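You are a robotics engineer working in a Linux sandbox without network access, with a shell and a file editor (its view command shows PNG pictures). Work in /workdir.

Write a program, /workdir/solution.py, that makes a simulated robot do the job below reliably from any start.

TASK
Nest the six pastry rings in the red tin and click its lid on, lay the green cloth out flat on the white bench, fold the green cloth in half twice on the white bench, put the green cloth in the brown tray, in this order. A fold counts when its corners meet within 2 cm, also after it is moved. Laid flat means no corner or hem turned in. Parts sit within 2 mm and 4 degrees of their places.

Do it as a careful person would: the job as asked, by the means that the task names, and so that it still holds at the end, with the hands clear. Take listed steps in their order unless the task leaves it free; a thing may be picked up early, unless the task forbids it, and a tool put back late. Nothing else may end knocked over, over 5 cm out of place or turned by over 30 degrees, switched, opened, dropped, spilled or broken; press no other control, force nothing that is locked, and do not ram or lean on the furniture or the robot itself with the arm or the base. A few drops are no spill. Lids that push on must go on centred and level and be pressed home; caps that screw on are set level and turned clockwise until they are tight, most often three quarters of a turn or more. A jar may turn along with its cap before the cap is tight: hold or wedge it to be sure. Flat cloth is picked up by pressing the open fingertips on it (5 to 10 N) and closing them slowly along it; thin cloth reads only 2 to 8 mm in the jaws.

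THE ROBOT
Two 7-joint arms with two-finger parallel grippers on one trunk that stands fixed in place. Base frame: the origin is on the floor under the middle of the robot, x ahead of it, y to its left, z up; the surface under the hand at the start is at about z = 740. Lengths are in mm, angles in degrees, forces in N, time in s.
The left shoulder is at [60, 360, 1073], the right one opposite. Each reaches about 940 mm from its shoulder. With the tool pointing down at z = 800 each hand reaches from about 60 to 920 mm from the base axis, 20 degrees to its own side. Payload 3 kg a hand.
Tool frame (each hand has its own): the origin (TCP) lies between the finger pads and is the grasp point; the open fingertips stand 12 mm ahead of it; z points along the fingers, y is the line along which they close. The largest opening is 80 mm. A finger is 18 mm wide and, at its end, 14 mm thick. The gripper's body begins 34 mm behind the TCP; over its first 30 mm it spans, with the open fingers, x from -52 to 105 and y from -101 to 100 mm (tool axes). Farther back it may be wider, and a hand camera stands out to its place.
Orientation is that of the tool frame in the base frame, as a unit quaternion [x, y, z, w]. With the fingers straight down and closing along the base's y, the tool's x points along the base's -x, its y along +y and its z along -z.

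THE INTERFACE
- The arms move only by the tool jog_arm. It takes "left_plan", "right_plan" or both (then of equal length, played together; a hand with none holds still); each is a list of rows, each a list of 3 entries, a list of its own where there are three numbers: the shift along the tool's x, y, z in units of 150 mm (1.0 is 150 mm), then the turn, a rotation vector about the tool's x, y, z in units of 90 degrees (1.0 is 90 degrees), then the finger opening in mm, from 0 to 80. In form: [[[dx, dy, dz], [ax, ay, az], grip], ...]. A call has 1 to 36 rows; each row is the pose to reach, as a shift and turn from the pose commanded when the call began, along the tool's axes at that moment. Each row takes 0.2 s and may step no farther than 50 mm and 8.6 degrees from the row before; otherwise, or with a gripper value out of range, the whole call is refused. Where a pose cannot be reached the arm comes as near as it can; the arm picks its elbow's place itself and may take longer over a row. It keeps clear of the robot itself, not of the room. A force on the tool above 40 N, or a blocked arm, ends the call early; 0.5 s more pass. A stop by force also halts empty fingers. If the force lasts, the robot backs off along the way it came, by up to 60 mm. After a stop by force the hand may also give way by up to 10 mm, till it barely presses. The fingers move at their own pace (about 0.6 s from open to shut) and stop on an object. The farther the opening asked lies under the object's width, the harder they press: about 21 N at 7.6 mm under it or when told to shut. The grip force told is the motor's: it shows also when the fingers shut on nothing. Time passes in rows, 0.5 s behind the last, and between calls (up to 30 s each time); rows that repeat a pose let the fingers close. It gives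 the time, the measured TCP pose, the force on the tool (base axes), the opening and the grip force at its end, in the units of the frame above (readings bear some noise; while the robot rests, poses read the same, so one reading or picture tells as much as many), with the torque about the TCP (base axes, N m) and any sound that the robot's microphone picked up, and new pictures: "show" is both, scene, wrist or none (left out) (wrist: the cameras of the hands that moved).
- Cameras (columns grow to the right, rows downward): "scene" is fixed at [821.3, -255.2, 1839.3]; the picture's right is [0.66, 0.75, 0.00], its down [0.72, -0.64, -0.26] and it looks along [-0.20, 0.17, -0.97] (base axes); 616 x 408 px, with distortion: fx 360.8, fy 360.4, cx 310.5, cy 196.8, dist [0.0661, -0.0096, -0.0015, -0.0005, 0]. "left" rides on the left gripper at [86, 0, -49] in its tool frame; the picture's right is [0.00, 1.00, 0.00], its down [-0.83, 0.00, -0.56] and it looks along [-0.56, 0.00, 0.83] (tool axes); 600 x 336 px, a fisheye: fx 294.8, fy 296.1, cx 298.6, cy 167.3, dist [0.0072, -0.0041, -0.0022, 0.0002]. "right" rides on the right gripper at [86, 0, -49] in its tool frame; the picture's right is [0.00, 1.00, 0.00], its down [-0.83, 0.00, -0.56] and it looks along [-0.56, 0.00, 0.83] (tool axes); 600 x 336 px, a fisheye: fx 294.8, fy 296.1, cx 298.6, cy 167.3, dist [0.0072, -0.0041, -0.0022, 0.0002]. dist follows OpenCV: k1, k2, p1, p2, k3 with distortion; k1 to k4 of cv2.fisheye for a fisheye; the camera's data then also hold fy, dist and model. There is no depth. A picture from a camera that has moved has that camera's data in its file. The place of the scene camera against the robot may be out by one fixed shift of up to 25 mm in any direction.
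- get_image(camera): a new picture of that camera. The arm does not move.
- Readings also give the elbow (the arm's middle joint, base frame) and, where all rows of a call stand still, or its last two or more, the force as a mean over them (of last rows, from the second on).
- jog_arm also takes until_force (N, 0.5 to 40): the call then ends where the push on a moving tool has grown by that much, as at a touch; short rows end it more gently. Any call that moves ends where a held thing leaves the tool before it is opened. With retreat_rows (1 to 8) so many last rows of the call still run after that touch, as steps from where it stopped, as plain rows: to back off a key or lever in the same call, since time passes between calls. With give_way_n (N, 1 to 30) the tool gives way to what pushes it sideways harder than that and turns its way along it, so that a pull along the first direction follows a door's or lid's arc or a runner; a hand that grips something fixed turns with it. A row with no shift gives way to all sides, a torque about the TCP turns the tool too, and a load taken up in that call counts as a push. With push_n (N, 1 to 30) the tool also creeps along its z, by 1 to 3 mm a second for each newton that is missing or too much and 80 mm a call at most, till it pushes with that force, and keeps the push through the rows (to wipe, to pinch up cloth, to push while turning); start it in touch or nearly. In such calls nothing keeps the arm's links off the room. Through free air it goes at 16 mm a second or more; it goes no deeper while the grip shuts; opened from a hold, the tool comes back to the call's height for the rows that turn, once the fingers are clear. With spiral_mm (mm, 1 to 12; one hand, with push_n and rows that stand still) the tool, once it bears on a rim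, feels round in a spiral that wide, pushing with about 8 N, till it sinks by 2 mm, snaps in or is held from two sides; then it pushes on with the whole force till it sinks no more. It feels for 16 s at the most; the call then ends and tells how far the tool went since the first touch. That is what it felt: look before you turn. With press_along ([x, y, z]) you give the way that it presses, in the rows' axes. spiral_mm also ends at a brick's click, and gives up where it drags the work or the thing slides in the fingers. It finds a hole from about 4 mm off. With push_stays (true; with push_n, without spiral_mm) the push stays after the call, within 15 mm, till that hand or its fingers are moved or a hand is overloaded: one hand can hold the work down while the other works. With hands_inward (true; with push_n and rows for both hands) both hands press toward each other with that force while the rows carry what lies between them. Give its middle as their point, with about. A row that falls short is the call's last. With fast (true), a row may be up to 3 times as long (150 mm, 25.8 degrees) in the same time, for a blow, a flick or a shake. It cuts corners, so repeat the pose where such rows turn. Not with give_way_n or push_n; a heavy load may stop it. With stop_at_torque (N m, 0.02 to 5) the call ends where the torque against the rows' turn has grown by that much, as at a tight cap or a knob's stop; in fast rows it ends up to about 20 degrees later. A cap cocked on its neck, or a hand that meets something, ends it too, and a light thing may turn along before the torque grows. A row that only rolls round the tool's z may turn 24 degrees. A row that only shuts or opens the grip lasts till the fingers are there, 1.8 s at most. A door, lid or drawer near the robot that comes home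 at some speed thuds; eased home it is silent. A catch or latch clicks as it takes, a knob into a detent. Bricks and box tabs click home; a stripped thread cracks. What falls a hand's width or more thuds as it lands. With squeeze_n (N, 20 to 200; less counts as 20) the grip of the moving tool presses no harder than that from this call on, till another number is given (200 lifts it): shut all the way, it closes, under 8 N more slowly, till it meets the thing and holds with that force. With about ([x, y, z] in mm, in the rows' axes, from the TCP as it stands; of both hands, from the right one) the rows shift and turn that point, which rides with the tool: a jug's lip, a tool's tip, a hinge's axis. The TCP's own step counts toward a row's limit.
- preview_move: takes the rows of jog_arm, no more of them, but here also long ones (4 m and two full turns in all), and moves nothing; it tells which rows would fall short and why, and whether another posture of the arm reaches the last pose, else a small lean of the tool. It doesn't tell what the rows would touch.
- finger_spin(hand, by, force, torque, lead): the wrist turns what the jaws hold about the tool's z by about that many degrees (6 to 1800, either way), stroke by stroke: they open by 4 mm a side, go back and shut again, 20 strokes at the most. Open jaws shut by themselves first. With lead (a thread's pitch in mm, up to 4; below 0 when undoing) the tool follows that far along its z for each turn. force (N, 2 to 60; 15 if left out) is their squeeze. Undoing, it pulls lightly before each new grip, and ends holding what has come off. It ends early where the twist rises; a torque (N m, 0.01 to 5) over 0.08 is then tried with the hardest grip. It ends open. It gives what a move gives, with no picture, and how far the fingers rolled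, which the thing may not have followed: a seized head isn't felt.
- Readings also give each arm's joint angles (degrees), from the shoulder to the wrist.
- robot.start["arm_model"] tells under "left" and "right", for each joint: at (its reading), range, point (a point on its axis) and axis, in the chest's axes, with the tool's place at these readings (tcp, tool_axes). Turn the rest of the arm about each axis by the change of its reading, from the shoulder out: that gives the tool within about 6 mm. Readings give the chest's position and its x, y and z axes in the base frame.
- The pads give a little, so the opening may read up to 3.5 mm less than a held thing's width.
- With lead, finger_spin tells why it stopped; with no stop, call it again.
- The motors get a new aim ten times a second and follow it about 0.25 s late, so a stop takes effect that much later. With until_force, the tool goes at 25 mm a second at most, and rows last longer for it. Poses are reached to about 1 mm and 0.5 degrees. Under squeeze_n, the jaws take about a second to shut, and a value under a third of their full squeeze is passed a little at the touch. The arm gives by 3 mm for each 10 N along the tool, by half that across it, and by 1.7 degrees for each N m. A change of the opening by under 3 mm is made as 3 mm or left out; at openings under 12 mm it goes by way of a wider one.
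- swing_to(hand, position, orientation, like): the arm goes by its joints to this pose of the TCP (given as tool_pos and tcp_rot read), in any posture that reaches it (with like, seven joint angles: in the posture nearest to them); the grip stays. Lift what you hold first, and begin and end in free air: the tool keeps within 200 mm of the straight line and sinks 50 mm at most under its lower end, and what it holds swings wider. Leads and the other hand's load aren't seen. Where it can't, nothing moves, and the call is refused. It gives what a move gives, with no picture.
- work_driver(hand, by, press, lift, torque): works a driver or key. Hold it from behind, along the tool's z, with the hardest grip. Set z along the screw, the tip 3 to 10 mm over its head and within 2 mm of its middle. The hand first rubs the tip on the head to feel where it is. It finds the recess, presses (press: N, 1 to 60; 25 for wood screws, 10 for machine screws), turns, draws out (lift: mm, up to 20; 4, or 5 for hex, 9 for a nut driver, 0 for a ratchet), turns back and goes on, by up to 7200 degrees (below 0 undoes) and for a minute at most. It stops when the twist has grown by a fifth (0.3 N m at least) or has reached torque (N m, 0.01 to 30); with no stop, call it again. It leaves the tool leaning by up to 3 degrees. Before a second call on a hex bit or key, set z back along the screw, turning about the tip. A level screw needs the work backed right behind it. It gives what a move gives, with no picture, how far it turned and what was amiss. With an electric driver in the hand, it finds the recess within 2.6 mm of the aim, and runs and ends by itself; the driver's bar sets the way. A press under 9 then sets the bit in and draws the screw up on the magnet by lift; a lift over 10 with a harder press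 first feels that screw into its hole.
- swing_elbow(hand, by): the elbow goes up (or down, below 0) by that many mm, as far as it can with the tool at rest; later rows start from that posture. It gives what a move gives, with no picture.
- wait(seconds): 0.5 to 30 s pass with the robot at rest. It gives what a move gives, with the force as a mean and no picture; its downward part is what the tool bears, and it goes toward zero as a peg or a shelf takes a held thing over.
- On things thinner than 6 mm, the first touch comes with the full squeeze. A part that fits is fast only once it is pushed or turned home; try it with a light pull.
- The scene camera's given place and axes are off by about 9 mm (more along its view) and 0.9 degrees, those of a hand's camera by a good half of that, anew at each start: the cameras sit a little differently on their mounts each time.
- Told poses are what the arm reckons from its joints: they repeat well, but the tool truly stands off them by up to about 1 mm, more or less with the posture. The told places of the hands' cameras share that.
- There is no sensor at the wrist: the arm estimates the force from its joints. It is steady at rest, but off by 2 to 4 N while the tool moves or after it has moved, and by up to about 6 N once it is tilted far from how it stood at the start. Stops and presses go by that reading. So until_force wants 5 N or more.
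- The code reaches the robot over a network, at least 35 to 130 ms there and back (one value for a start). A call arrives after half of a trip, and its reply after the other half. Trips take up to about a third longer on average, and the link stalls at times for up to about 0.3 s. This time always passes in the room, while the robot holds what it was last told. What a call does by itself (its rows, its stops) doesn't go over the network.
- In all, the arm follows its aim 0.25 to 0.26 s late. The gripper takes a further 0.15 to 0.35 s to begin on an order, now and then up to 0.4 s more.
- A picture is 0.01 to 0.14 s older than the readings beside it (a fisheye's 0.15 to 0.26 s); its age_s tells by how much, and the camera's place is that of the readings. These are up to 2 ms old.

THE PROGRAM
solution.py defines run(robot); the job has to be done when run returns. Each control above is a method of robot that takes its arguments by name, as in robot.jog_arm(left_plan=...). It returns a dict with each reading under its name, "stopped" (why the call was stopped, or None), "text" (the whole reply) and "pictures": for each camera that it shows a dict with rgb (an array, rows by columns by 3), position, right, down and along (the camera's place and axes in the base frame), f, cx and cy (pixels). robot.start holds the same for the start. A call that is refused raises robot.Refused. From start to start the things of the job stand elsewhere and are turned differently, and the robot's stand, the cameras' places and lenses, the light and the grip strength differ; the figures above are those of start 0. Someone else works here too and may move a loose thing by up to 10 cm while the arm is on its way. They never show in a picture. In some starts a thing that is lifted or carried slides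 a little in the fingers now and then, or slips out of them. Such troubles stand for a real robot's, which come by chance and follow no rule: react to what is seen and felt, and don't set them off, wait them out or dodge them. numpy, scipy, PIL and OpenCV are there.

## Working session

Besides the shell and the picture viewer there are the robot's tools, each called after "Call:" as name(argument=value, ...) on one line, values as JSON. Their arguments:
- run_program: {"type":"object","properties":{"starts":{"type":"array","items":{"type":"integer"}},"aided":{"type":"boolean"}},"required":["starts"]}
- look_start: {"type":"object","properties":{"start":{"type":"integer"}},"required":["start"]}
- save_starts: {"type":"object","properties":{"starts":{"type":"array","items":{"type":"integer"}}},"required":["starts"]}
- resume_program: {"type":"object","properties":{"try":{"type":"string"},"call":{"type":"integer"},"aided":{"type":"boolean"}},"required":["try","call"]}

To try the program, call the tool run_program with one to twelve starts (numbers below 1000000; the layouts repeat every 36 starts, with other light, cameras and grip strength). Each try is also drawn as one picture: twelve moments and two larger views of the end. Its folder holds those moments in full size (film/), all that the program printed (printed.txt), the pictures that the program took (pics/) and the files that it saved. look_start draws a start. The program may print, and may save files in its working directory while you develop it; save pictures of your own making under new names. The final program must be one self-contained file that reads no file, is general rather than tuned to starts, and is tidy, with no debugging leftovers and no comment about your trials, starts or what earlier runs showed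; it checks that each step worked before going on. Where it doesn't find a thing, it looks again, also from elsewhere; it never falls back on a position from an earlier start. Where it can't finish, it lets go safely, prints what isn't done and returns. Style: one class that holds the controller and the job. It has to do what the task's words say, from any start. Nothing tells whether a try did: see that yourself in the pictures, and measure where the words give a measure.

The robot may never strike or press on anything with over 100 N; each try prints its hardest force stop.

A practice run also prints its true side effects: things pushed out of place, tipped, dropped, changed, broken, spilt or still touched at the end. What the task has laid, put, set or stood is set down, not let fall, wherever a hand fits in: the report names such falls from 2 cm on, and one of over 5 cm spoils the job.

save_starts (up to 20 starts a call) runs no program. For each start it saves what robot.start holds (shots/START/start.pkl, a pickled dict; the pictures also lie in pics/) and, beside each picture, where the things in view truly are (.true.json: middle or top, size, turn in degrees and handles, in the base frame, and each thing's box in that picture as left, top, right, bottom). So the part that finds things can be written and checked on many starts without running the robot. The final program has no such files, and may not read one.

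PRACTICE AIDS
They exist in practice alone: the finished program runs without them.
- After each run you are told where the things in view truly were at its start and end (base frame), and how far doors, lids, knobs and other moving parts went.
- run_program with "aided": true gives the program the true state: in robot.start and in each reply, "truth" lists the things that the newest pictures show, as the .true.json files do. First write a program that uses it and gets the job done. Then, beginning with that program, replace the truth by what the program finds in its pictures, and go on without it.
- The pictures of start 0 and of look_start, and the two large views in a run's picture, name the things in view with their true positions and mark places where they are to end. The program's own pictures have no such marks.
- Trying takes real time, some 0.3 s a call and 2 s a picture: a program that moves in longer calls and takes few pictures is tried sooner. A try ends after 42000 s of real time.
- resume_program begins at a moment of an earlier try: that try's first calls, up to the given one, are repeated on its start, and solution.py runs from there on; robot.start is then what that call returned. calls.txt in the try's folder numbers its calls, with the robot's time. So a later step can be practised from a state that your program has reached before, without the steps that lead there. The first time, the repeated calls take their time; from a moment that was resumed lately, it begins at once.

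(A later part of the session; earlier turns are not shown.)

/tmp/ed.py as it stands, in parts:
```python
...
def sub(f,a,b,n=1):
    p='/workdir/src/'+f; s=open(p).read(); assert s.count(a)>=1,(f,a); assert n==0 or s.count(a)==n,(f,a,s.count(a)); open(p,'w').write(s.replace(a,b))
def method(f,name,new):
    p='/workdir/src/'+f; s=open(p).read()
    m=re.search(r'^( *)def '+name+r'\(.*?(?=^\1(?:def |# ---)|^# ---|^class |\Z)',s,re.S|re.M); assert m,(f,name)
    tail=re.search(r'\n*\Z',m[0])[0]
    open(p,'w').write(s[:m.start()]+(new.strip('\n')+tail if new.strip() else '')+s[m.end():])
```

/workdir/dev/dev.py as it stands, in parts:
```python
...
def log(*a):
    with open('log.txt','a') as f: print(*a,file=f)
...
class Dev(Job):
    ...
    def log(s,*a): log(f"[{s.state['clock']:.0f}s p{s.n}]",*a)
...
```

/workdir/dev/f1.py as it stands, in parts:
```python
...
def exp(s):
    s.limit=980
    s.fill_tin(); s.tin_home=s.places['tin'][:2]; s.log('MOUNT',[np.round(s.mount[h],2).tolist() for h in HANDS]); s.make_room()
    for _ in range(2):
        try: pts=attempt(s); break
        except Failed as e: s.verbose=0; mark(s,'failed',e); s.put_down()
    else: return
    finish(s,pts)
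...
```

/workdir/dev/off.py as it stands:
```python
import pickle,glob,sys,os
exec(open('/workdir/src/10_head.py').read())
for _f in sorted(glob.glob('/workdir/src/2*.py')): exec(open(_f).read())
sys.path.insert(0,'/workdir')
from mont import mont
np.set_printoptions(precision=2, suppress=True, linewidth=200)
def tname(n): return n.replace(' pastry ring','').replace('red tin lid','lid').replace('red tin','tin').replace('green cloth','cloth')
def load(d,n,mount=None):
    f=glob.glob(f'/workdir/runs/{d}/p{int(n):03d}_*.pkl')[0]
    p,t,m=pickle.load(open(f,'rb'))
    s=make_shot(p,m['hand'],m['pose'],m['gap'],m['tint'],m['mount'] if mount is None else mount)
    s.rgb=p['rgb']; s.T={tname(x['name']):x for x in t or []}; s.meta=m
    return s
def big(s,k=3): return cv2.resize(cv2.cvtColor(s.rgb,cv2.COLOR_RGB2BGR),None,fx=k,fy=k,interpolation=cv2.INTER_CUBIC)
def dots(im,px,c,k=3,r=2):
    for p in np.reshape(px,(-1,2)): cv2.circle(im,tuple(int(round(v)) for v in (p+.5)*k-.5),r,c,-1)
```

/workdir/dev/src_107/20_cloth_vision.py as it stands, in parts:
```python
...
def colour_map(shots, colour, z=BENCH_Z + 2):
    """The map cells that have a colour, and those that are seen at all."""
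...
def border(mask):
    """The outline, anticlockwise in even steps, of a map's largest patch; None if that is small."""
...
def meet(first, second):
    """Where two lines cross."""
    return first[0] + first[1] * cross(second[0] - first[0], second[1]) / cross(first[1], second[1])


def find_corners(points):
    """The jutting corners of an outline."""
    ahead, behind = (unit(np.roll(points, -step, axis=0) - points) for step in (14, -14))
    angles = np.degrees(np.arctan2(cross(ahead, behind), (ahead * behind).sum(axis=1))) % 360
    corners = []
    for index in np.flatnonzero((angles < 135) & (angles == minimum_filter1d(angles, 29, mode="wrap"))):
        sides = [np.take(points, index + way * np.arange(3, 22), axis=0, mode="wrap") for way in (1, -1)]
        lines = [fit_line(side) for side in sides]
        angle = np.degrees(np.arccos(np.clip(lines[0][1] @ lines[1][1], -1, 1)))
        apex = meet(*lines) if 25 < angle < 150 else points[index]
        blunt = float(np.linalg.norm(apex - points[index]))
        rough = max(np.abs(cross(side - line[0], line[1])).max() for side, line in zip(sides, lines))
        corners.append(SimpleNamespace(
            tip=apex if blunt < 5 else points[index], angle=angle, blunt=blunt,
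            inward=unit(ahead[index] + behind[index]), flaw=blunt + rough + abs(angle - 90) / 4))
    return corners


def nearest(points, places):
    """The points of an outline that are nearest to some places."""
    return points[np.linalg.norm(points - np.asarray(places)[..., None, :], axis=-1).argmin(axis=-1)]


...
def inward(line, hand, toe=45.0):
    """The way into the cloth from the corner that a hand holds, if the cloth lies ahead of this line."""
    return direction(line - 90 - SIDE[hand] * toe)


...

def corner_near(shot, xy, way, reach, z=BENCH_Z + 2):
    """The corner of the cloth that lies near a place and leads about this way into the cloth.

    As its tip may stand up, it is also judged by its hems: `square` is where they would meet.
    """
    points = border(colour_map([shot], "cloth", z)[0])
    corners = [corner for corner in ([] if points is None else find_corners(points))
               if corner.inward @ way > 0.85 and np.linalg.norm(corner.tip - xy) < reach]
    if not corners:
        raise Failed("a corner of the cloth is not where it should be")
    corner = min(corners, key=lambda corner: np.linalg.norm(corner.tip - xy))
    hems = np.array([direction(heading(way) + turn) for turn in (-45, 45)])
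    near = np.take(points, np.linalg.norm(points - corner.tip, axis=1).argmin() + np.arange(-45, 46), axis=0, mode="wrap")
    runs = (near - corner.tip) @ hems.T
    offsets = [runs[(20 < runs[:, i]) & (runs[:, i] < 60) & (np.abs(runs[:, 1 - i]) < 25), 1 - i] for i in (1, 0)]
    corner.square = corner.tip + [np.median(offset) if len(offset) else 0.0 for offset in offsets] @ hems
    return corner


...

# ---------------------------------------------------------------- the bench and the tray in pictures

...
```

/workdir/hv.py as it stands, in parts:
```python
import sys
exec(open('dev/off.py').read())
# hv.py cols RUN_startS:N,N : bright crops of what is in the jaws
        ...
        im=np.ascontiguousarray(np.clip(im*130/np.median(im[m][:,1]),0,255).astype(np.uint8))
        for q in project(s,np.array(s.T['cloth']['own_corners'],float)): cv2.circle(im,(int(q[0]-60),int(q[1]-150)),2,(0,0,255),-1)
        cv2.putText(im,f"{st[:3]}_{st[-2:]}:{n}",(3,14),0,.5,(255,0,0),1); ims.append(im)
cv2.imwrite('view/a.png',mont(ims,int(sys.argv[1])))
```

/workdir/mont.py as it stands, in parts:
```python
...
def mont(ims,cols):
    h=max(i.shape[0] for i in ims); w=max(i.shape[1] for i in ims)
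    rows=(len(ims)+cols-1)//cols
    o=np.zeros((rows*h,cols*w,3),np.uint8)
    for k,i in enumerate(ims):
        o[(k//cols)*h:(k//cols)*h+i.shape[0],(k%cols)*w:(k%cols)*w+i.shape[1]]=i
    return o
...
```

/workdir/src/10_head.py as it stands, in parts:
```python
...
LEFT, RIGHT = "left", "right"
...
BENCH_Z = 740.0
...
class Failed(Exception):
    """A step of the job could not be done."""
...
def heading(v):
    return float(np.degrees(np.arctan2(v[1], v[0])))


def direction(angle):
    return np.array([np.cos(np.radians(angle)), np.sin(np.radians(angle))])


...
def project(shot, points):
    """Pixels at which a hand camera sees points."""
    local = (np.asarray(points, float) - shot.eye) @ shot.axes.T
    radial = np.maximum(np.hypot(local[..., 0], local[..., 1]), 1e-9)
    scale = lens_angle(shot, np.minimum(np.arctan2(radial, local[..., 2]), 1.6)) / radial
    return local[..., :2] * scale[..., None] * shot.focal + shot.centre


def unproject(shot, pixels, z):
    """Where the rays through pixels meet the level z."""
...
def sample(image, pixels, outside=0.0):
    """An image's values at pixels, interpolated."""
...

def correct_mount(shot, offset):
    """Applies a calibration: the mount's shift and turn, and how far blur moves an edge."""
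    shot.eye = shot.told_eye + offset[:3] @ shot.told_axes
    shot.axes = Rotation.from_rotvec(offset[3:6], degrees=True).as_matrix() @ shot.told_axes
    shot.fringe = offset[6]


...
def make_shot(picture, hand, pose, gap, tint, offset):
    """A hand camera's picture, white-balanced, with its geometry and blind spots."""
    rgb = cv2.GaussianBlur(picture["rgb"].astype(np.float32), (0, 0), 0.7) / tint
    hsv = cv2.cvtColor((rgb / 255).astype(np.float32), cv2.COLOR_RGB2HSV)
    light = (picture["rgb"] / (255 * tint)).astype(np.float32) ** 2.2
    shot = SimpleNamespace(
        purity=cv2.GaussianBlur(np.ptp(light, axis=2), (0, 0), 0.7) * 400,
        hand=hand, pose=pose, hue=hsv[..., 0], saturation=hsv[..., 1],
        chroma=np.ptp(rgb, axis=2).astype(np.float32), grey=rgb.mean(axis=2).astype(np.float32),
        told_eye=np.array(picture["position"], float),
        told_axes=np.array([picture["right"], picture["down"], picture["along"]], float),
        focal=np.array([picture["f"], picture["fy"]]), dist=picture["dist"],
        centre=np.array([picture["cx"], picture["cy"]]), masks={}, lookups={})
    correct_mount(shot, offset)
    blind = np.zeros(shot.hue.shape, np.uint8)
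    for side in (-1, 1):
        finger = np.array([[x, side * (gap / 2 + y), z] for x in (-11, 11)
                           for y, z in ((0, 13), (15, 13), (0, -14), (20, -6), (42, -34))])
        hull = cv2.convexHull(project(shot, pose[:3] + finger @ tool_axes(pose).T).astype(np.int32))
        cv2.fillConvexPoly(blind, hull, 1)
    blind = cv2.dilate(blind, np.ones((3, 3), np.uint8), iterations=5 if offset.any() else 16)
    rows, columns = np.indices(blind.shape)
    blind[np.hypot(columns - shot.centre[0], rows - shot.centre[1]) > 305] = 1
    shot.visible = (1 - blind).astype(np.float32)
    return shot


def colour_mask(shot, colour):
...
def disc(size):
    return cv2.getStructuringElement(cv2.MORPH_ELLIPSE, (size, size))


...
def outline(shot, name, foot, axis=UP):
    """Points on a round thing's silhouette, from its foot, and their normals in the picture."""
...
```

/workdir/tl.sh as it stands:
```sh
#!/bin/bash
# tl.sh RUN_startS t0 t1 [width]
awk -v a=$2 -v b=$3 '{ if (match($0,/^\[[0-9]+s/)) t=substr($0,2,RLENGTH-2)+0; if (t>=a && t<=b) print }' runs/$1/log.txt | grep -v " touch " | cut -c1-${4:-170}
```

```bash
cd /workdir && cp -r src dev/src_111 && cat > /tmp/e.py <<'EOF'
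exec(open('/workdir/dev/ed.py').read())
method('20_cloth_vision.py','corner_near','''
def corner_near(shot, xy, way, reach, z=BENCH_Z + 3):
    """The corner of the cloth near a place that leads about this way into it, as seen on the level z.

    Gives a fine grid of places along its hems, the cloth and the light on that grid, and the outermost tip.
    """
    points = border(colour_map([shot], "cloth", z)[0])
    tips = [corner.tip for corner in ([] if points is None else find_corners(points))
            if corner.inward @ way > 0.85 and np.linalg.norm(corner.tip - xy) < reach]
    if tips:
        steps, hems = np.arange(-20, 64, 0.5), [np.r_[direction(heading(way) + turn), 0] for turn in (-45, 45)]
        places = np.r_[nearest(np.array(tips), xy), z] + steps[:, None, None] * hems[0] + steps[:, None] * hems[1]
        pixels = project(shot, places)
        cloth = (sample(colour_mask(shot, "cloth") * shot.visible, pixels) > 0.5).astype(np.uint8)
        cloth = cv2.morphologyEx(cloth, cv2.MORPH_OPEN, disc(3))
    if not tips or not cloth.any():
        raise Failed("a corner of the cloth is not where it should be")
    depths = np.where(cloth, places[..., :2] @ way, np.inf)
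    return SimpleNamespace(
        places=places, way=way, cloth=cloth, light=np.log(sample(shot.grey, pixels) + 2),
        tip=places[depths < depths.min() + 0.8].mean(axis=0),
        bound=places[tuple(np.argwhere(depths < depths.min() + 14).min(axis=0))])


def hem_strength(light, cloth):
    """How clearly a hem runs on down the rows from each cell of a corner's grid; above 1, one does."""
    inner = cv2.erode(cloth, disc(7)).astype(np.float32)
    detail = (light - blurred(light * inner, 4) / (blurred(inner, 4) + 1e-6)) * inner
    slopes = np.gradient(blurred(detail, 1), axis=1), np.gradient(blurred(cloth.astype(np.float32), 2), axis=1)
    seam = rim = 0
    for lean in np.tan(np.radians(np.arange(-25, 26, 5))):
        halves = np.zeros((2, 61, 61), np.float32)
        for half, run in zip(halves, (np.arange(1, 15), np.arange(15, 30))):
            half[30 + run, 30 + np.round(run * lean).astype(int)] = 1 / len(run)
        shades, edges = ([cv2.filter2D(slope, -1, half) for half in halves] for slope in slopes)
        seam = np.maximum(seam, np.maximum(np.minimum(*shades), -np.maximum(*shades)))
        rim = np.maximum(rim, np.minimum(*edges))
    strength = np.maximum(seam / (4 * np.median(seam[cloth > 0]) + 0.004), rim / 0.11)
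    return cv2.dilate(strength.astype(np.float32), disc(7))


def upper_tip(corner):
    """The innermost place at a corner from which two hems run on: the tip of its top layer."""
    excess = np.minimum(hem_strength(corner.light, corner.cloth), hem_strength(corner.light.T, corner.cloth.T).T) - 1
    count, labels = cv2.connectedComponents((excess > 0).astype(np.uint8))
    tips = [np.average(corner.places[labels == i], axis=0, weights=excess[labels == i]) for i in range(1, count)]
    return max(tips + [corner.tip], key=lambda tip: tip[:2] @ corner.way)


def triangulate(shots, points):
    """Where the rays of two pictures through these points pass closest, on each of them."""
    slopes = [(point - shot.eye) / (point - shot.eye)[2] for shot, point in zip(shots, points)]
    parallax = slopes[1] - slopes[0]
    z = np.clip(points[0][2] + (points[0] - points[1]) @ parallax / (parallax @ parallax), BENCH_Z + 1, BENCH_Z + 30)
    return [point + (z - point[2]) * slope for point, slope in zip(points, slopes)]
''')
sub('10_head.py','''def correct_mount(''','''def blurred(image, sigma):
    return cv2.GaussianBlur(image, (0, 0), sigma)


def correct_mount(''')
sub('10_head.py','cv2.GaussianBlur(picture["rgb"].astype(np.float32), (0, 0), 0.7)','blurred(picture["rgb"].astype(np.float32), 0.7)')
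sub('10_head.py','cv2.GaussianBlur(np.ptp(light, axis=2), (0, 0), 0.7)','blurred(np.ptp(light, axis=2), 0.7)')
EOF
python3 /tmp/e.py && grep -h "VIEWS f2" runs/10[37]_*/log.txt | cut -c1-100 | head -20; cat > /tmp/k2.py <<'EOF'
exec(open('dev/off.py').read())
import re
ims=[]
for f in sorted(glob.glob('runs/10[37]_*/log.txt')):
    st=f.split('/')[1]
    for m in re.finditer(r'VIEWS f2 left \[(\d+), (\d+)',open(f).read()):
        ns=[int(m[1]),int(m[2])]
        if 0 in ns: continue
        S=[load(st,n) for n in ns]; way=inward(90,LEFT,45)
        o=np.array(S[0].T['cloth']['own_corners'],float); o=o[np.linalg.norm(o[:,:2]-S[0].eye[:2],axis=1)<200]
        if not len(o): continue
        t0=o[np.argmin(o[:,:2]@way),:2]
        try: C=[corner_near(s,t0,way,30,748.) for s in S]
        except Failed: print(st,'none'); continue
        U=[upper_tip(c) for c in C]; a,b=triangulate(S,U); top=o[np.argmax(o[:,2])]
        print(st,ns,'top z',top[2]-740,'err',(a-top).round(),'miss',np.linalg.norm(a-b).round(),'bound err',(C[0].bound[:2]-[o[:,0].min(),o[:,1].max()]).round())
        for s,c,u in zip(S,C,U):
            g=np.clip(np.exp(c.light-np.median(c.light[c.cloth>0]))*120,0,255).astype(np.uint8); im=np.dstack([g]*3)
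            for q,col in [(q,(0,0,255)) for q in unproject(s,project(s,o),748.)]+[(u,(255,0,255))]:
                i=np.unravel_index(np.argmin(np.linalg.norm(c.places-q,axis=2)),g.shape); cv2.circle(im,(int(i[1]),int(i[0])),2 if col[0]==0 else 6,col,-1 if col[0]==0 else 1)
            cv2.putText(im,st[-2:],(40,160),0,.45,(255,255,255),1); ims.append(im)
cv2.imwrite('view/a.png',mont(ims,8))
EOF
python3 /tmp/k2.py
```

```text
[681s p81] VIEWS f2 left [80, 81] [413.5 195. ] -45
[754s p93] VIEWS f2 left [92, 93] [445. 118.] -45
[1025s p99] VIEWS f2 left [98, 99] [378.  180.5] -45
[1402s p129] VIEWS f2 left [128, 129] [398.  153.5] -45
[728s p88] VIEWS f2 left [87, 88] [440.  182.5] -45
[805s p89] VIEWS f2 left [88, 89] [407.  164.5] -45
[811s p94] VIEWS f2 left [93, 94] [427.5 176. ] -45
[1003s p104] VIEWS f2 left [102, 103, 104] [466.5  37.3] -47
[1388s p119] VIEWS f2 left [117, 118, 119] [384.8  83.1] -48
[1442s p131] VIEWS f2 left [129, 130, 131] [414.3 200.1] -58
[786s p97] VIEWS f2 left [95, 96, 97] [411.9  89.3] -48
[1210s p143] VIEWS f2 left [141, 142, 143] [447.1 101.8] -45
[928s p109] VIEWS f2 left [107, 108, 109] [379.5  86.9] -43
[1456s p159] VIEWS f2 left [157, 158, 159] [408.9  85.5] -44
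[1083s p116] VIEWS f2 left [114, 115, 116] [443.2  91.3] -76
103_start3 [80, 81] top z 13.0 err [ 1. -2. -2.] miss 2.0 bound err [-4. -4.]
103_start38 [92, 93] top z 13.0 err [ 0. -2. -4.] miss 1.0 bound err [-5.  1.]
103_start44 [98, 99] top z 17.0 err [ 2. 11.  1.] miss 5.0 bound err [-4.  3.]
103_start49 [128, 129] top z 8.0 err [-24. -50.  -3.] miss 1.0 bound err [-2. -1.]
103_start52 [87, 88] top z 7.0 err [-0.  0.  0.] miss 2.0 bound err [-5.  7.]
103_start65 [88, 89] top z 18.0 err [-6. -2.  8.] miss 7.0 bound err [-5.  1.]
103_start68 [93, 94] top z 7.0 err [ 0. -0.  1.] miss 0.0 bound err [-2.  5.]
107_start106 [102, 103] top z 7.0 err [-4.  2. 23.] miss 29.0 bound err [-2.  1.]
107_start76 [117, 118] top z 16.0 err [-11. -18.  -6.] miss 22.0 bound err [-1. -0.]
107_start78 [129, 130] top z 4.0 err [1. 1. 2.] miss 1.0 bound err [-3.  1.]
107_start90 [95, 96] top z 19.0 err [ 0. -1. -6.] miss 6.0 bound err [-1.  0.]
107_start90 [141, 142] top z 19.0 err [-4.  2. 11.] miss 33.0 bound err [-1.  1.]
107_start92 [107, 108] top z 20.0 err [-10.  -4.  10.] miss 32.0 bound err [-1.  6.]
107_start92 [157, 158] top z 20.0 err [-10.  -3.  -4.] miss 4.0 bound err [ 0. -1.]
107_start95 none
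```

View /workdir/view/a.png

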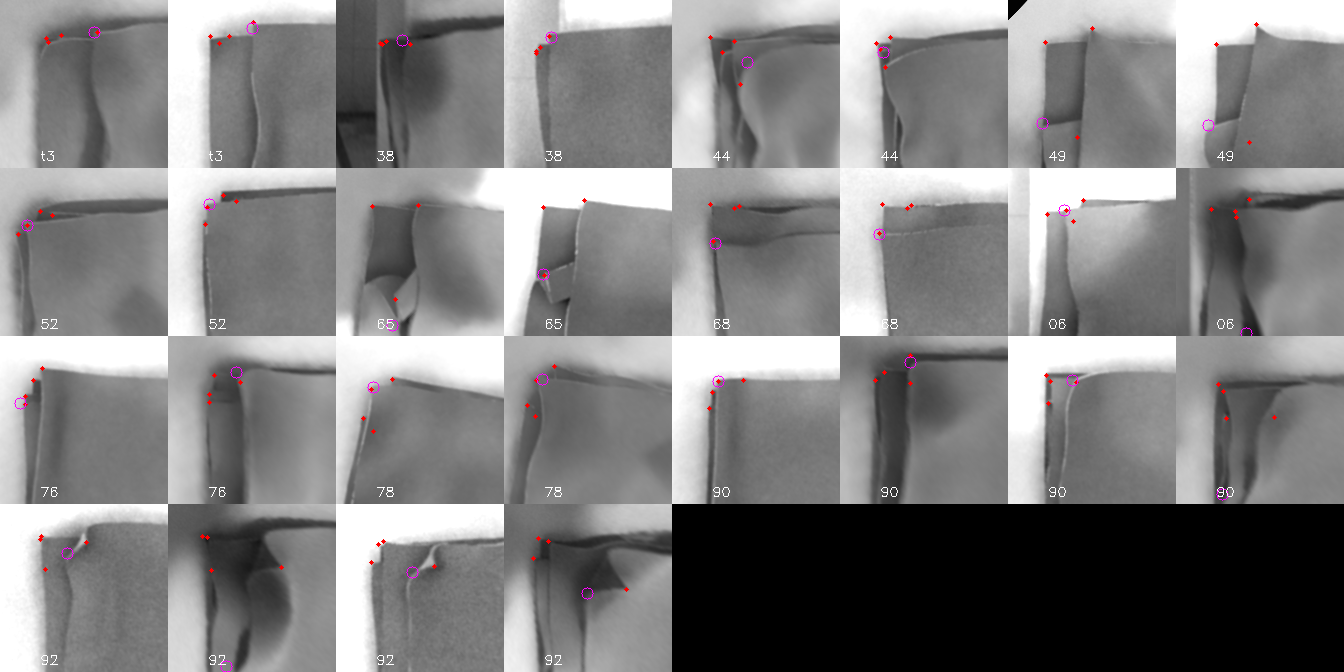

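```bash
cd /workdir && cat > /tmp/e.py <<'EOF'
exec(open('/workdir/dev/ed.py').read())
V='20_cloth_vision.py'
for n in ('corner_near','upper_tip','triangulate'): method(V,n,'')
s=open('/workdir/src/'+V).read()
import re
m=re.search(r'^def hem_strength.*?(?=^def )',s,re.S|re.M); hs=m[0]; open('/workdir/src/'+V,'w').write(s.replace(hs,''))
sub(V,'# ---------------------------------------------------------------- the bench and the tray in pictures','''# ---------------------------------------------------------------- corners of the cloth from close by

def corner_near(shot, xy, way, reach, z=BENCH_Z + 5):
    """The corner near a place that leads about this way into the cloth, as a picture shows it on the level z.

    It comes with a fine grid of places along its hems, and with the cloth and the light on that grid.
    """
    points = border(colour_map([shot], "cloth", z)[0])
    tips = [corner.tip for corner in ([] if points is None else find_corners(points))
            if corner.inward @ way > 0.85 and np.linalg.norm(corner.tip - xy) < reach]
    steps, hems = np.arange(-20, 64, 0.5), [direction(heading(way) + turn) for turn in (-45, 45)]
    places = nearest(np.array(tips or [xy]), xy) + steps[:, None, None] * hems[0] + steps[:, None] * hems[1]
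    pixels = project(shot, np.dstack([places, np.full(places.shape[:2], z)]))
    cloth = (sample(colour_mask(shot, "cloth") * shot.visible, pixels) > 0.5).astype(np.uint8)
    cloth = cv2.morphologyEx(cloth, cv2.MORPH_OPEN, disc(3))
    if not tips or not cloth.any():
        raise Failed("a corner of the cloth is not where it should be")
    return SimpleNamespace(eye=shot.eye, z=z, way=way, tip=apex(places[cloth > 0], way),
                           places=places, cloth=cloth, light=np.log(sample(shot.grey, pixels) + 2))


def apex(points, way):
    """The tip of a wedge, a little blunter than a corner and open this way, that just holds some points."""
    normals = np.array([direction(heading(way) + turn) for turn in (-32, 32)]).T
    return (points @ normals).min(axis=-2) @ np.linalg.inv(normals)


def as_seen(corner, tips):
    """Where points in space appear on the level on which a corner is seen."""
    return corner.eye[:2] + (tips - corner.eye)[..., :2] * (corner.z - corner.eye[2]) / (tips - corner.eye)[..., 2:]


def drift(corner, tips):
    """How far a stack of tips has slid along the bench, to judge by a corner's outline."""
    return np.r_[corner.tip - apex(as_seen(corner, tips), corner.way), 0.0]


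'''+hs+'''def visible_tips(corner):
    """The places at a corner from which two hems run on."""
    excess = np.minimum(hem_strength(corner.light, corner.cloth), hem_strength(corner.light.T, corner.cloth.T).T) - 1
    count, labels = cv2.connectedComponents((excess > 0).astype(np.uint8))
    return np.array([np.average(corner.places[labels == i], axis=0, weights=excess[labels == i])
                     for i in range(1, count)] or [corner.tip])


def likely_stacks(corners, expected):
    """Stacks of tips, lowest first, that agree with several views of a corner and, where hidden, with what is expected.

    The stack as a whole, its upper half and each tip may be off, and the tips may stand up.
    """
    random, count, layers = np.random.default_rng(0), 150000, np.arange(len(expected))[:, None]

    def scatter(*shape):
        return random.standard_t(4, (count, *shape))

    upper, top = layers >= len(layers) // 2, layers == len(layers) - 1
    stacks = np.dstack([expected[:, :2] + 2.5 * scatter(1, 2) + 6 * upper * scatter(1, 2) + 2 * scatter(len(layers), 2),
                        BENCH_Z + np.cumsum(1 + (1.5 + 5 * top) * np.abs(scatter(len(layers), 1)), axis=1)])
    weights = np.ones(count)
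    for corner in corners:
        seen = as_seen(corner, stacks)
        misses = np.linalg.norm(seen[:, :, None] - visible_tips(corner), axis=-1)
        errors = np.c_[(apex(seen, corner.way) - corner.tip) / 2.5, misses.min(axis=1) / 4, misses[:, -1].min(axis=1) / 4]
        weights /= (1 + errors ** 2).prod(axis=1)
    return stacks[random.choice(count, 400, p=weights / weights.sum())]


def breadth_of(stacks):
    """How far apart the farthest two tips of each stack are."""
    return np.linalg.norm(stacks[..., None, :] - stacks[..., None, :, :], axis=-1).max(axis=(-1, -2))


# ---------------------------------------------------------------- the bench and the tray in pictures''')
sub(V,'''        apex = meet(*lines) if 25 < angle < 150 else points[index]
        blunt = float(np.linalg.norm(apex - points[index]))''','''        peak = meet(*lines) if 25 < angle < 150 else points[index]
        blunt = float(np.linalg.norm(peak - points[index]))''')
sub(V,'tip=apex if blunt < 5','tip=peak if blunt < 5')
EOF
python3 /tmp/e.py; cat > /tmp/k2.py <<'EOF'
exec(open('dev/off.py').read())
import re,time
np.set_printoptions(precision=0)
rng=np.random.default_rng(1)
for f in sorted(glob.glob('runs/10[37]_*/log.txt')):
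    st=f.split('/')[1]
    for m in re.finditer(r'VIEWS f2 left \[(\d+), (?:\d+, )?(\d+)',open(f).read()):
        ns=[int(m[1]),int(m[2])]
        if 0 in ns: continue
        S=[load(st,n) for n in ns]; way=inward(90,LEFT,45)
        o=np.array(S[0].T['cloth']['own_corners'],float); o=o[np.argsort(o[:,2])]
        t0=o[np.argmin(o[:,:2]@way),:2]
        try: C=[corner_near(s,t0,way,30) for s in S]
        except Failed: print(st,'none'); continue
        ex=o[0]+np.array([[0,0,0],[-4,-2,2],[-4,0,4],[0,0,8.]])+np.r_[rng.normal(size=2)*2.5,0]
        ex[1,:2]=ex[0,:2]+np.clip(o[1,:2]-o[0,:2],-15,15)+rng.normal(size=2)*3; ex[2,:2]=ex[3,:2]+np.clip(o[2,:2]-o[3,:2],-20,20)+rng.normal(size=2)*4
        t=time.time(); K=likely_stacks(C,ex); t=time.time()-t; b=breadth_of(K)
        print(st,f"true {breadth_of(o):.0f} xy {breadth_of(o[:,:2]):.0f} est {np.median(b):.0f}+-{b.std():.0f} xy {np.median(breadth_of(K[...,:2])):.0f} P {np.mean(b<20):.2f} n {len(np.unique(b))} t {t:.1f} drift",*[drift(c,o)[:2] for c in C],'top err',K.mean(axis=0)[-1]-o[-1])
EOF
python3 /tmp/k2.py
```

```text
103_start3 true 23 xy 22 est 22+-3 xy 20 P 0.24 n 241 t 0.6 drift [-1. -0.] [ 0. -1.] top err [-2. -2. -1.]
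103_start38 true 16 xy 11 est 14+-3 xy 11 P 0.93 n 358 t 0.5 drift [-0.  1.] [0. 2.] top err [-1. -0. -2.]
103_start44 true 20 xy 14 est 16+-4 xy 14 P 0.87 n 370 t 0.5 drift [ 1. -0.] [ 1. -1.] top err [ 2.  6. -3.]
103_start49 true 189 xy 188 est 40+-1 xy 39 P 0.00 n 13 t 0.6 drift [ 1. -0.] [ 0. -1.] top err [-160.   61.  -14.]
103_start52 true 20 xy 20 est 25+-4 xy 25 P 0.12 n 179 t 0.5 drift [-0.  3.] [-1.  2.] top err [-1.  1.  3.]
103_start65 true 241 xy 241 est 39+-3 xy 38 P 0.00 n 36 t 0.7 drift [0. 0.] [-0.  1.] top err [-2.  3. -6.]
103_start68 true 23 xy 22 est 20+-3 xy 20 P 0.46 n 282 t 0.5 drift [ 1. -1.] [ 1. -1.] top err [0. 2. 3.]
107_start106 true 19 xy 19 est 18+-4 xy 17 P 0.65 n 390 t 0.5 drift [-1.  1.] [-1.  0.] top err [-7. -0.  7.]
107_start76 true 23 xy 21 est 24+-4 xy 22 P 0.10 n 374 t 0.5 drift [0. 0.] [0. 0.] top err [-1. -1. -2.]
107_start78 true 29 xy 29 est 25+-4 xy 24 P 0.09 n 331 t 0.5 drift [-1.  1.] [-1.  1.] top err [1. 1. 9.]
107_start90 true 24 xy 23 est 20+-4 xy 18 P 0.46 n 315 t 0.5 drift [0. 1.] [0. 0.] top err [ 0. -1. -6.]
107_start90 true 21 xy 17 est 19+-4 xy 17 P 0.63 n 384 t 0.5 drift [0. 1.] [1. 1.] top err [-8.  1. -5.]
107_start92 true 28 xy 23 est 30+-4 xy 29 P 0.00 n 222 t 0.5 drift [0. 0.] [1. 1.] top err [-3.  1. -7.]
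107_start92 true 34 xy 29 est 29+-3 xy 27 P 0.00 n 86 t 0.5 drift [ 0. -1.] [ 1. -1.] top err [ 0.  8. -5.]
107_start95 none
```

```bash
cd /workdir && cat sq.py | head -40; python3 sq.py 107 103 | cut -c1-330; cat > /tmp/f.py <<'EOF'
import re,glob,numpy as np
for f in sorted(glob.glob('runs/10[37]_*/log.txt')):
    L=open(f).read().split('\n')
    for i,l in enumerate(L):
        if 'MARK flat' in l:
            j=max(k for k in range(i) if 'cloth_outline' in L[k])
            o=np.array(eval(re.search(r'own (\S+)',l)[1]),float); d=np.sort(np.linalg.norm((o[:,None]-o)[...,:2],axis=2),axis=1)
            print(f.split('/')[1],l[:12],re.findall(r'a\d+ b\d+',L[j]),re.search('rough.*',L[j+1])[0],'z',(o[:,2]-740).astype(int),'B',d[:,1].astype(int),'L',d[:,2].astype(int),re.search('open.*',l)[0])
EOF
python3 /tmp/f.py
```

```text
import sys,re,glob
# sq.py RUN.. : one line per spread: D=diagonal lay, F/N=lay by far/near edge (o=over) with span>area
for r in sys.argv[1:]:
  for d in sorted(glob.glob(f'runs/{r}*')):
    out=[]; act=''; span=''; pend=False; t0=0
    for l in open(d+'/log.txt'):
        m=re.match(r'\[(\d+)s p(\d+)\] (.*)',l)
        if not m: continue
        t,b=int(m[1]),m[3]
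        if b.startswith('make_room'): t0=t
        if b.startswith('cloth_outline area'): a=b.split()[2]; p=m[2]
        elif b.startswith(('choose_edge','MARK flat')):
            if pend: out[-1]+=f'>{a}(p{p})'; pend=False
            if b.startswith('MARK'): out.append(f'FLAT {t-t0}s\n      ')
            else: act='D' if 'none' in b else ('F' if 'way 1' in b else 'N')+('o' if 'OVER' in b else '')
        elif b.startswith('stretch') and 'FAILED' not in b: span=b.split()[1]
        elif b.startswith('lay_by_'):
            out.append(('D' if 'diag' in b else act)+('x' if 'FAILED' in b else span)); pend=True
        elif b.startswith('open_corner') and out: out[-1]+='i'
        elif b.startswith(('fold_over','fold_first','fold_second','MARK probed')): t0=t
    print(d[5:].replace('_start',':'),' '.join(out).strip())
107:106 D502>95(p52) D565>90(p57) F410i>159(p63) Fo432>141(p66) F432i>170(p70) FLAT 514s
       D564>108(p110) F413>170(p115) FLAT 242s
107:72 D506>104(p53) D456>108(p61) F432>173(p67) FLAT 510s
       D564>96(p77) F400>145(p83) N336>146(p86) D492>92(p89) F393>157(p95) N432
107:76 D499>97(p47) F402ii>158(p54) Fo413>136(p57) D505>94(p60) F409>151(p66) N380i>159(p70) D566>100(p73) F414i>166(p81) N432>169(p85) FLAT 946s
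107:77 D502>95(p50) D566>99(p55) F398>163(p61) N431>170(p65) FLAT 394s
       Dx D565>88(p94) F387>151(p100) N369>164(p104) FLAT 586s
107:78 D513>100(p52) F346>157(p58) N397i>166(p64) D565>98(p67) F411iii>163(p75) N431i>168(p81) No433>139(p85) N432>168(p89) F432>154(p93) N430>170(p97) FLAT 973s
107:79 D565>97(p61) F417>165(p67) N431>170(p71) FLAT 250s
107:84 D497>84(p57) F413>133(p63) N367>161(p67) D564>98(p70) F414i>154(p77) N431i>169(p83) FLAT 571s
       F298>129(p94) N400i>158(p100) D565>97(p104) F431
107:87 D565>98(p56) F431i>160(p64) Fo432>146(p68) F432>171(p72) FLAT 353s
       FLAT 15s
       F376>151(p90) N391>150(p94) D566>96(p97) Fx D563>88(p103) F409ii>153(p111) Fo398>138(p114) D499
107:90 D545>95(p57) F413>167(p63) FLAT 239s
       D564>97(p103) F430>166(p109) FLAT 213s
107:92 D564>89(p61) F401i>159(p69) N432i>167(p75) FLAT 351s
       D490>96(p116) F432>137(p122) N431>169(p125) FLAT 320s
107:95 D565>91(p53) F384>150(p59) N380>154(p63) D533>93(p66) F432i>165(p74) N408>167(p78) F432>169(p82) FLAT 619s
107:96 D565>98(p61) F406>151(p67) N351>140(p70) D564>91(p73) F395ii>157(p81) Fo408>144(p85) D565>97(p88) F431i>167(p96) N431i>171(p102) FLAT 946s
103:3 D523>97(p49) F405>168(p55) FLAT 216s
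103:36 D565>99(p54) F402>149(p59) N381i>167(p63) FLAT 317s
       D514>92(p70) F431>142(p75) N430i>167(p79) No432i>149(p83) F431>171(p86) FLAT 455s
       D540
103:38 D563>98(p58) F430>159(p63) N431>164(p66) FLAT 260s
103:43 D563>88(p54) D565>87(p59) F371>149(p65) N431i>170(p70) F432>167(p74) FLAT 466s
       N432>166(p83) FLAT 77s
       D564>95(p92) F412i>159(p100) Fo408>139(p103) D528
103:44 D514>106(p55) D565>96(p61) F401>152(p67) N433>169(p71) FLAT 514s
103:45 D490>80(p56) F432>123(p62) N381>152(p66) F349>147(p70) D516>96(p73) F432>171(p79) FLAT 618s
       D504>89(p88) F357>130(p94) N298>137(p97) D564
103:49 D530>99(p59) F411i>155(p67) N430>167(p71) FLAT 318s
       D565>96(p82) F408i>163(p90) Fo431>140(p93) F431i>164(p99) N431>163(p102) FLAT 478s
103:52 D565>104(p53) F430i>169(p61) FLAT 221s
103:55 
103:57 D540>89(p64) D562>92(p69) F386>159(p75) N432>167(p78) FLAT 388s
       N432i>169(p86) No433i>149(p90) N432>169(p93) FLAT 247s
       FLAT 12s
       D484
103:65 D565>97(p52) F414>165(p58) N432>171(p61) FLAT 295s
       D565>98(p95) F396i>163(p102) Fo432>144(p105) F431>172(p109) FLAT 425s
       FLAT 13s
103:68 D564>97(p55) F431>164(p61) N417>165(p65) F432>169(p69) FLAT 338s
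103_start3 [512s p56] M ['a88 b4', 'a77 b6', 'a85 b7', 'a93 b2'] rough 7 blunt 4 z [ 1  1  1 12] B [349 349 351 351] L [489 477 477 489] open 0.97 top 755
103_start36 [646s p64] M ['a87 b5', 'a94 b2', 'a80 b8', 'a94 b2'] rough 9 blunt 6 z [10  1  4  5] B [351 351 349 349] L [478 486 486 478] open 0.97 top 750
103_start36 [1128s p87]  ['a101 b2', 'a96 b5', 'a79 b4', 'a89 b3'] rough 10 blunt 5 z [15  1  5  7] B [336 336 349 349] L [481 487 487 481] open 0.98 top 756
103_start38 [584s p67] M ['a98 b1', 'a77 b2', 'a92 b2', 'a86 b4'] rough 16 blunt 4 z [ 7 -1  5  9] B [341 341 353 353] L [485 484 484 485] open 0.94 top 756
103_start43 [782s p75] M ['a91 b1', 'a98 b4', 'a77 b6', 'a86 b4'] rough 10 blunt 4 z [ 2 17  8  1] B [348 348 352 352] L [476 482 482 476] open 0.97 top 757
103_start43 [888s p84] M ['a89 b3', 'a99 b3', 'a84 b2', 'a84 b6'] rough 15 blunt 3 z [ 6 20  4  1] B [341 341 353 353] L [488 467 467 488] open 0.95 top 760
103_start44 [825s p72] M ['a89 b3', 'a93 b4', 'a96 b1', 'a89 b5'] rough 10 blunt 5 z [ 4 10  7 24] B [351 351 341 341] L [482 483 483 482] open 0.97 top 764
103_start45 [939s p80] M ['a86 b4', 'a96 b3', 'a87 b3', 'a95 b5'] rough 11 blunt 4 z [6 1 1 6] B [349 349 344 344] L [487 488 488 487] open 0.97 top 753
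103_start49 [700s p72] M ['a87 b4', 'a92 b1', 'a84 b2', 'a77 b4'] rough 10 blunt 4 z [10  8  3 12] B [347 347 347 347] L [482 491 491 482] open 0.97 top 753
103_start49 [1223s p103] ['a83 b2', 'a88 b5', 'a81 b5', 'a76 b3'] rough 12 blunt 5 z [ 8  8  3 17] B [348 348 342 342] L [461 490 490 461] open 0.95 top 761
103_start52 [546s p62] M ['a91 b3', 'a90 b4', 'a82 b3', 'a87 b4'] rough 10 blunt 4 z [ 1  1  1 12] B [350 350 351 351] L [484 489 489 484] open 0.97 top 752
103_start57 [834s p79] M ['a90 b2', 'a91 b4', 'a82 b6', 'a82 b4'] rough 15 blunt 4 z [5 7 8 1] B [352 352 351 351] L [485 474 474 485] open 0.96 top 752
103_start57 [1108s p94]  ['a93 b4', 'a88 b6', 'a83 b2', 'a89 b3'] rough 8 blunt 4 z [ 4  5  1 13] B [351 351 345 345] L [477 492 492 477] open 0.97 top 753
103_start57 [1149s p98]  ['a92 b5', 'a90 b4', 'a81 b4', 'a76 b4'] rough 9 blunt 4 z [ 2  4  1 13] B [341 341 345 345] L [488 489 489 488] open 0.97 top 753
103_start65 [601s p62] M ['a88 b2', 'a79 b4', 'a90 b2', 'a95 b2'] rough 7 blunt 4 z [5 3 9 4] B [351 351 351 351] L [486 485 485 486] open 0.97 top 751
103_start65 [1195s p110] ['a104 b2', 'a94 b1', 'a102 b2', 'a92 b3'] rough 7 blunt 3 z [6 8 1 2] B [346 346 352 352] L [490 487 487 490] open 0.98 top 752
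103_start65 [1235s p114] ['a103 b3', 'a93 b1', 'a80 b5', 'a80 b3'] rough 7 blunt 3 z [ 6  8 10  2] B [349 349 341 341] L [490 483 483 490] open 0.96 top 759
103_start68 [655s p70] M ['a90 b3', 'a93 b0', 'a95 b2', 'a90 b3'] rough 7 blunt 3 z [ 1 11  6  1] B [346 346 352 352] L [492 480 480 492] open 0.98 top 753
107_start106 [834s p71] M ['a90 b3', 'a91 b2', 'a88 b2', 'a85 b4'] rough 10 blunt 4 z [ 7  9  1 16] B [350 350 342 342] L [476 490 490 476] open 0.97 top 756
107_start106 [1223s p116] ['a88 b4', 'a82 b6', 'a98 b2', 'a89 b4'] rough 7 blunt 4 z [ 3 15  1  1] B [342 342 345 345] L [493 474 474 493] open 0.96 top 755
107_start72 [797s p68] M ['a89 b3', 'a91 b1', 'a103 b3', 'a93 b3'] rough 8 blunt 3 z [ 5  1 15  6] B [347 347 345 345] L [497 485 485 497] open 0.98 top 755
107_start76 [1217s p86]  ['a88 b5', 'a94 b3', 'a85 b3', 'a87 b2'] rough 14 blunt 3 z [ 7 15  1  2] B [348 348 353 353] L [492 478 478 492] open 0.96 top 755
107_start77 [710s p66] M ['a91 b4', 'a95 b3', 'a85 b8', 'a90 b8'] rough 7 blunt 4 z [ 1 17  5  2] B [344 344 352 352] L [488 473 473 488] open 0.97 top 757
107_start77 [1333s p105] ['a94 b3', 'a90 b2', 'a97 b5', 'a77 b6'] rough 16 blunt 5 z [ 1 12  1  1] B [338 338 348 348] L [486 473 473 486] open 0.94 top 756
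107_start78 [1286s p98]  ['a109 b5', 'a93 b0', 'a105 b3', 'a86 b4'] rough 14 blunt 4 z [ 2 11  8 13] B [347 347 328 328] L [472 482 482 472] open 0.97 top 753
107_start79 [609s p72] M ['a92 b2', 'a92 b2', 'a91 b4', 'a93 b2'] rough 7 blunt 4 z [10  1  3 10] B [351 351 348 348] L [482 492 492 482] open 0.98 top 752
107_start84 [913s p84] M ['a99 b7', 'a80 b7', 'a82 b4', 'a92 b1'] rough 12 blunt 2 z [8 1 8 9] B [324 324 352 352] L [483 474 474 483] open 0.96 top 755
107_start87 [685s p73] M ['a89 b3', 'a100 b3', 'a80 b6', 'a85 b4'] rough 6 blunt 4 z [2 6 1 6] B [347 347 354 354] L [495 478 478 495] open 0.97 top 751
107_start87 [713s p80] M ['a89 b3', 'a98 b1', 'a79 b6', 'a88 b3'] rough 5 blunt 3 z [2 6 1 6] B [347 347 354 354] L [495 478 478 495] open 0.97 top 751
107_start90 [605s p64] M ['a86 b2', 'a94 b2', 'a83 b4', 'a91 b3'] rough 14 blunt 4 z [ 7  1  5 15] B [341 341 346 346] L [487 478 478 487] open 0.96 top 756
107_start90 [1034s p110] ['a87 b5', 'a71 b6', 'a92 b7', 'a85 b4'] rough 12 blunt 4 z [1 6 1 6] B [348 348 343 343] L [475 490 490 475] open 0.95 top 755
107_start92 [737s p76] M ['a81 b5', 'a71 b5', 'a102 b4', 'a80 b5'] rough 11 blunt 4 z [ 1  1 15  5] B [339 339 349 349] L [482 473 473 482] open 0.96 top 756
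107_start92 [1284s p126] ['a92 b1', 'a81 b5', 'a103 b5', 'a89 b6'] rough 10 blunt 5 z [1 1 6 6] B [337 337 349 349] L [478 478 478 478] open 0.96 top 754
107_start95 [911s p83] M ['a93 b7', 'a92 b3', 'a75 b3', 'a99 b2'] rough 9 blunt 3 z [ 4  1  8 19] B [350 350 342 342] L [484 476 476 484] open 0.98 top 759
107_start96 [1292s p103] ['a84 b4', 'a82 b5', 'a90 b5', 'a98 b7'] rough 13 blunt 3 z [ 8 15  1  1] B [346 346 338 338] L [479 479 479 479] open 0.98 top 755
```

```bash
cd /workdir && for d in runs/100_* runs/103_* runs/107_*; do echo -n "${d#runs/}: "; grep -E "\] (stretch|lay_by_diagonal|take_anywhere|choose_edge)" $d/log.txt | awk '{ if ($3=="stretch") {if (on) printf "%s ", $4} else if ($3=="lay_by_diagonal") {printf "D%s@%s ", $4, substr($1,2); on=0} else if ($3=="take_anywhere") {printf "|A%s@%s ", $4,substr($1,2); on=1} }'; echo; done | cut -c1-260; ./tl.sh 107_start79 355 610 | cut -c1-110 | head -50
```

```text
100_start0: |A@302s 565 D@390s |A@596s 452 496 D@737s 
100_start10: |A@397s 564 D@482s 
100_start11: |A@338s 565 D@418s |A@667s 563 D@771s 
100_start13: |A@351s 494 D@453s |AFAILED@689s |AFAILED@707s |AFAILED@723s |AFAILED@739s |AFAILED@755s |AFAILED@771s |AFAILED@786s |AFAILED@802s |AFAILED@818s |AFAILED@834s |AFAILED@849s |AFAILED@865s |AFAILED@883s |AFAILED@902s |AFAILED@919s |AFAILED@935s |AFA
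100_start15: |A@334s 565 D@420s 
100_start27: |A@348s DFAILED@349s |A@370s 564 D@470s |A@996s 545 D@1087s 
100_start29: |A@324s 565 D@425s DFAILED@950s |AFAILED@968s |A@988s 535 D@1088s |A@1261s 531 D@1355s 
100_start3: 
100_start32: |A@338s 380 446 425 512 D@551s |A@1054s 541 D@1157s 
100_start7: |A@401s 564 D@478s |A@704s 564 D@795s DFAILED@1061s |AFAILED@1082s |AFAILED@1093s |AFAILED@1104s |AFAILED@1115s |AFAILED@1125s |AFAILED@1136s |AFAILED@1147s |AFAILED@1158s |AFAILED@1168s |AFAILED@1179s |AFAILED@1190s |AFAILED@1200s |AFAILED@1211s |
100_start8: |A@316s 511 D@406s |A@457s 565 DFAILED@526s |A@555s 469 472 DFAILED@680s |A@714s 564 D@798s 
100_start9: |A@378s 443 407 496 D@561s |A@837s 565 D@915s |AFAILED@1058s |AFAILED@1069s |AFAILED@1080s |AFAILED@1091s |AFAILED@1102s |AFAILED@1112s |AFAILED@1123s |AFAILED@1134s |AFAILED@1144s |AFAILED@1155s |AFAILED@1166s |AFAILED@1176s |AFAILED@1187s |AFAILE
103_start3: |A@323s 523 D@409s 
103_start36: |A@352s 565 D@438s |A@701s 514 D@789s |A@1194s 457 449 449 540 D@1406s 
103_start38: |A@348s 563 D@425s 
103_start43: |A@345s 563 D@428s |A@462s 565 D@544s |A@978s 564 D@1059s |A@1281s 528 D@1366s 
103_start44: |A@331s 429 448 514 D@516s |A@560s 455 565 D@688s 
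103_start45: |A@350s 399 490 D@511s |A@763s 516 D@842s |A@1022s 504 D@1122s |A@1281s 564 D@1359s 
103_start49: |A@405s 530 D@508s |A@788s 565 D@871s 
103_start52: |A@343s 565 D@424s 
103_start55: 
103_start57: |A@474s 540 D@564s |A@597s 562 D@684s |A@1258s 484 D@1355s 
103_start65: |A@330s 565 D@431s |A@826s 565 D@906s 
103_start68: |A@344s 564 D@430s 
107_start106: |A@341s 502 D@421s |A@454s 565 D@539s |A@1022s 564 D@1137s 
107_start72: |A@312s 368 506 D@451s |A@488s 466 429 459 456 D@712s |A@856s 432 564 D@982s |A@1167s 492 D@1249s 
107_start76: |A@292s 499 D@408s |A@646s 505 D@733s |A@936s 566 D@1025s 
107_start77: |A@343s 502 D@434s |A@477s 566 D@561s |A@778s 353 FAILED DFAILED@939s D@1166s 
107_start78: |A@333s 445 513 D@452s |A@686s 565 D@766s 
107_start79: |A@385s 565 D@476s 
107_start84: |A@368s 497 D@452s |A@626s 564 D@705s |A@1148s 475 565 D@1282s 
107_start87: |A@349s 565 D@428s |A@906s 566 D@986s D@1092s |A@1305s 473 499 D@1439s 
107_start90: |A@386s 477 545 D@526s |A@850s 564 D@940s 
107_start92: |A@411s 564 D@499s |A@995s 412 490 D@1121s 
107_start95: |A@314s 565 D@412s |A@582s 533 D@666s 
107_start96: |A@370s 565 D@448s |A@648s 564 D@733s |A@968s 565 D@1056s 
[359s p56] slide_tin [729.9 414.6 740. ]
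[359s p56] make_room work [611.   0.] near 421 left 495
[359s p56] MOUNT [[0.4, 3.09, 1.73, 0.05, 0.11, 0.71, 0.31], [-0.97, -0.12, 6.92, -0.44, -0.37, 0.17, 0.27]]
[365s p57] cloth_outline area 36 (634,-141 a127 b2) (682,-224 a100 b3) (788,-257 a90 b4) (866,-193 a100 b3) (8
      mid [ 732.8 -125.8] ax -28 L [218.3 284. ] B [182.7 140.4] rough 41 blunt 36
      own [[640,-26,741],[753,-60,741],[776,-117,766],[741,-221,761]] nn 118 all 221 open 0.23 top 809
[368s p58] cloth_outline area 40 (630,-136 a107 b4) (682,-223 a91 b4) (867,-251 a77 b7) (859,-82 a94 b4) (767,
      mid [ 740.8 -134.2] ax -28 L [313.8 234.2] B [232.6 153.2] rough 52 blunt 62
      own [[640,-26,741],[753,-60,741],[776,-117,766],[741,-221,761]] nn 118 all 221 open 0.23 top 809
[368s p58] choose_edge none
[385s p58] pinch right [ 842.8 -229.   756.3  140.3    8.2   -0.5] Fz 7 gap 5.6
[385s p58] take_anywhere 
[395s p58] trail right 602 gap 3.4
[398s p59] cloth_outline area 51 (521,-421 a93 b2) (662,-428 a67 b4) (611,-30 a118 b4) (564,22 a101 b3) (513,1
      mid [ 565.2 -204.1] ax -85 L [427.6 449.1] B [130.9 103.6] rough 24 blunt 28
      own [[527,6,741],[565,22,741],[588,-318,806],[652,-341,821]] nn 70 all 382 open 0.23 top 934
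[415s p59] pinch left [ 548.5   -8.8  755.9 -117.3   -0.3    0.3] Fz 8 gap 7.0
[431s p59] trail left 602 gap 2.6
[434s p60] cloth_outline area 81 (535,112 a88 b4) (638,-34 a93 b3) (735,93 a112 b4) (672,477 a100 b2) (526,477
      mid [614.4 227. ] ax -78 L [517.6 480.7] B [137.6 220.4] rough 49 blunt 72
      own [[529,343,741],[569,470,923],[537,114,743],[638,-33,751]] nn 226 all 536 open 0.38 top 928
[447s p60] pinch right [651.8  -2.2 754.1  67.2  -0.2   0.3] Fz 8 gap 2.6
[456s p60] stretch 565 gaps 2.6 2.6 F [ 0.  -3.8  0.9] [0.  2.4 0.4]
[464s p60] lay gaps 2.6 2.4 [460.8 322.4 763.5 -89.8   0.   -0.2] [ 461.9 -242.   761.8   89.8   -0.2   -0.2]
[476s p60] lay_by_diagonal 
[484s p61] cloth_outline area 97 (442,-258 a41 b14) (710,-49 a88 b4) (697,142 a94 b4) (448,344 a25 b0)
      mid [570.6  44.2] ax -90 L [603.9 603.9] B [267.9 267.9] rough 119 blunt 167
      own [[699,139,741],[459,339,757],[710,-49,741],[439,-256,748]] nn 341 all 595 open 0.56 top 765
   seam p62 [630.1  37.9] -122 0.018
   seam p63 [630.1  37.9] -122 0.013
   seam p62 [629.8  54.7] 124 0.087
   seam p63 [629.8  54.7] 124 0.081
[493s p63] choose_edge [448.5 344.5] [709.6 -49.4] way 1.0 flaw 25 
[508s p65] pinch right [677.  -44.5 754.3 172.5   0.3  -0.3] Fz 8 gap 2.7
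[520s p65] pinch left [451.4 310.1 753.7 -85.7  -0.2  -0. ] Fz 7 gap 2.9
[528s p65] stretch 417 gaps 2.9 2.7 F [ 1.2 -4.5  3.2] [-0.1  1.1  1.3]
[536s p65] lay gaps 2.9 2.7 [ 761.8  208.1  762.5 -135.4    0.3   -0. ] [ 760.6 -209.2  761.5  134.9    0.1   
[542s p65] lay_by_edge 
[551s p66] cloth_outline area 164 (437,-232 a87 b2) (780,-240 a106 b3) (782,233 a94 b4) (465,263 a94 b2)
      mid [616.1   6.3] ax 88 L [473. 496.] B [318.5 342.7] rough 11 blunt 4
      own [[467,262,752],[791,218,743],[792,-241,744],[437,-231,744]] nn 355 all 599 open 0.95 top 769
[553s p67] cloth_outline area 165 (437,-232 a87 b2) (788,-241 a94 b2) (790,232 a66 b6) (464,264 a93 b1)
      mid [616.9   7.5] ax 89 L [480.3 496.3] B [314. 351.] rough 13 blunt 2
      own [[467,262,752],[791,218,743],[792,-241,744],[437,-231,744]] nn 355 all 599 open 0.95 top 769
[553s p67] choose_edge [464.5 263.5] [ 437.3 -232. ] way -1.0 flaw 6 
[569s p69] pinch left [486.  235.4 754.2 -52.6  -0.3  -0. ] Fz 8 gap 2.9
[581s p69] pinch right [ 462.8 -206.   753.9   44.    -0.3    0.4] Fz 8 gap 2.7
[588s p69] stretch 431 gaps 2.9 2.6 F [ 0.6 -1.4  0.1] [0.6 2.1 0.8]
[596s p69] lay gaps 2.9 2.6 [461.6 213.4 760.5 -44.8  -0.2   0.1] [ 460.4 -214.7  761.7   44.8   -0.1   -0.3]
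[601s p69] lay_by_edge 
```

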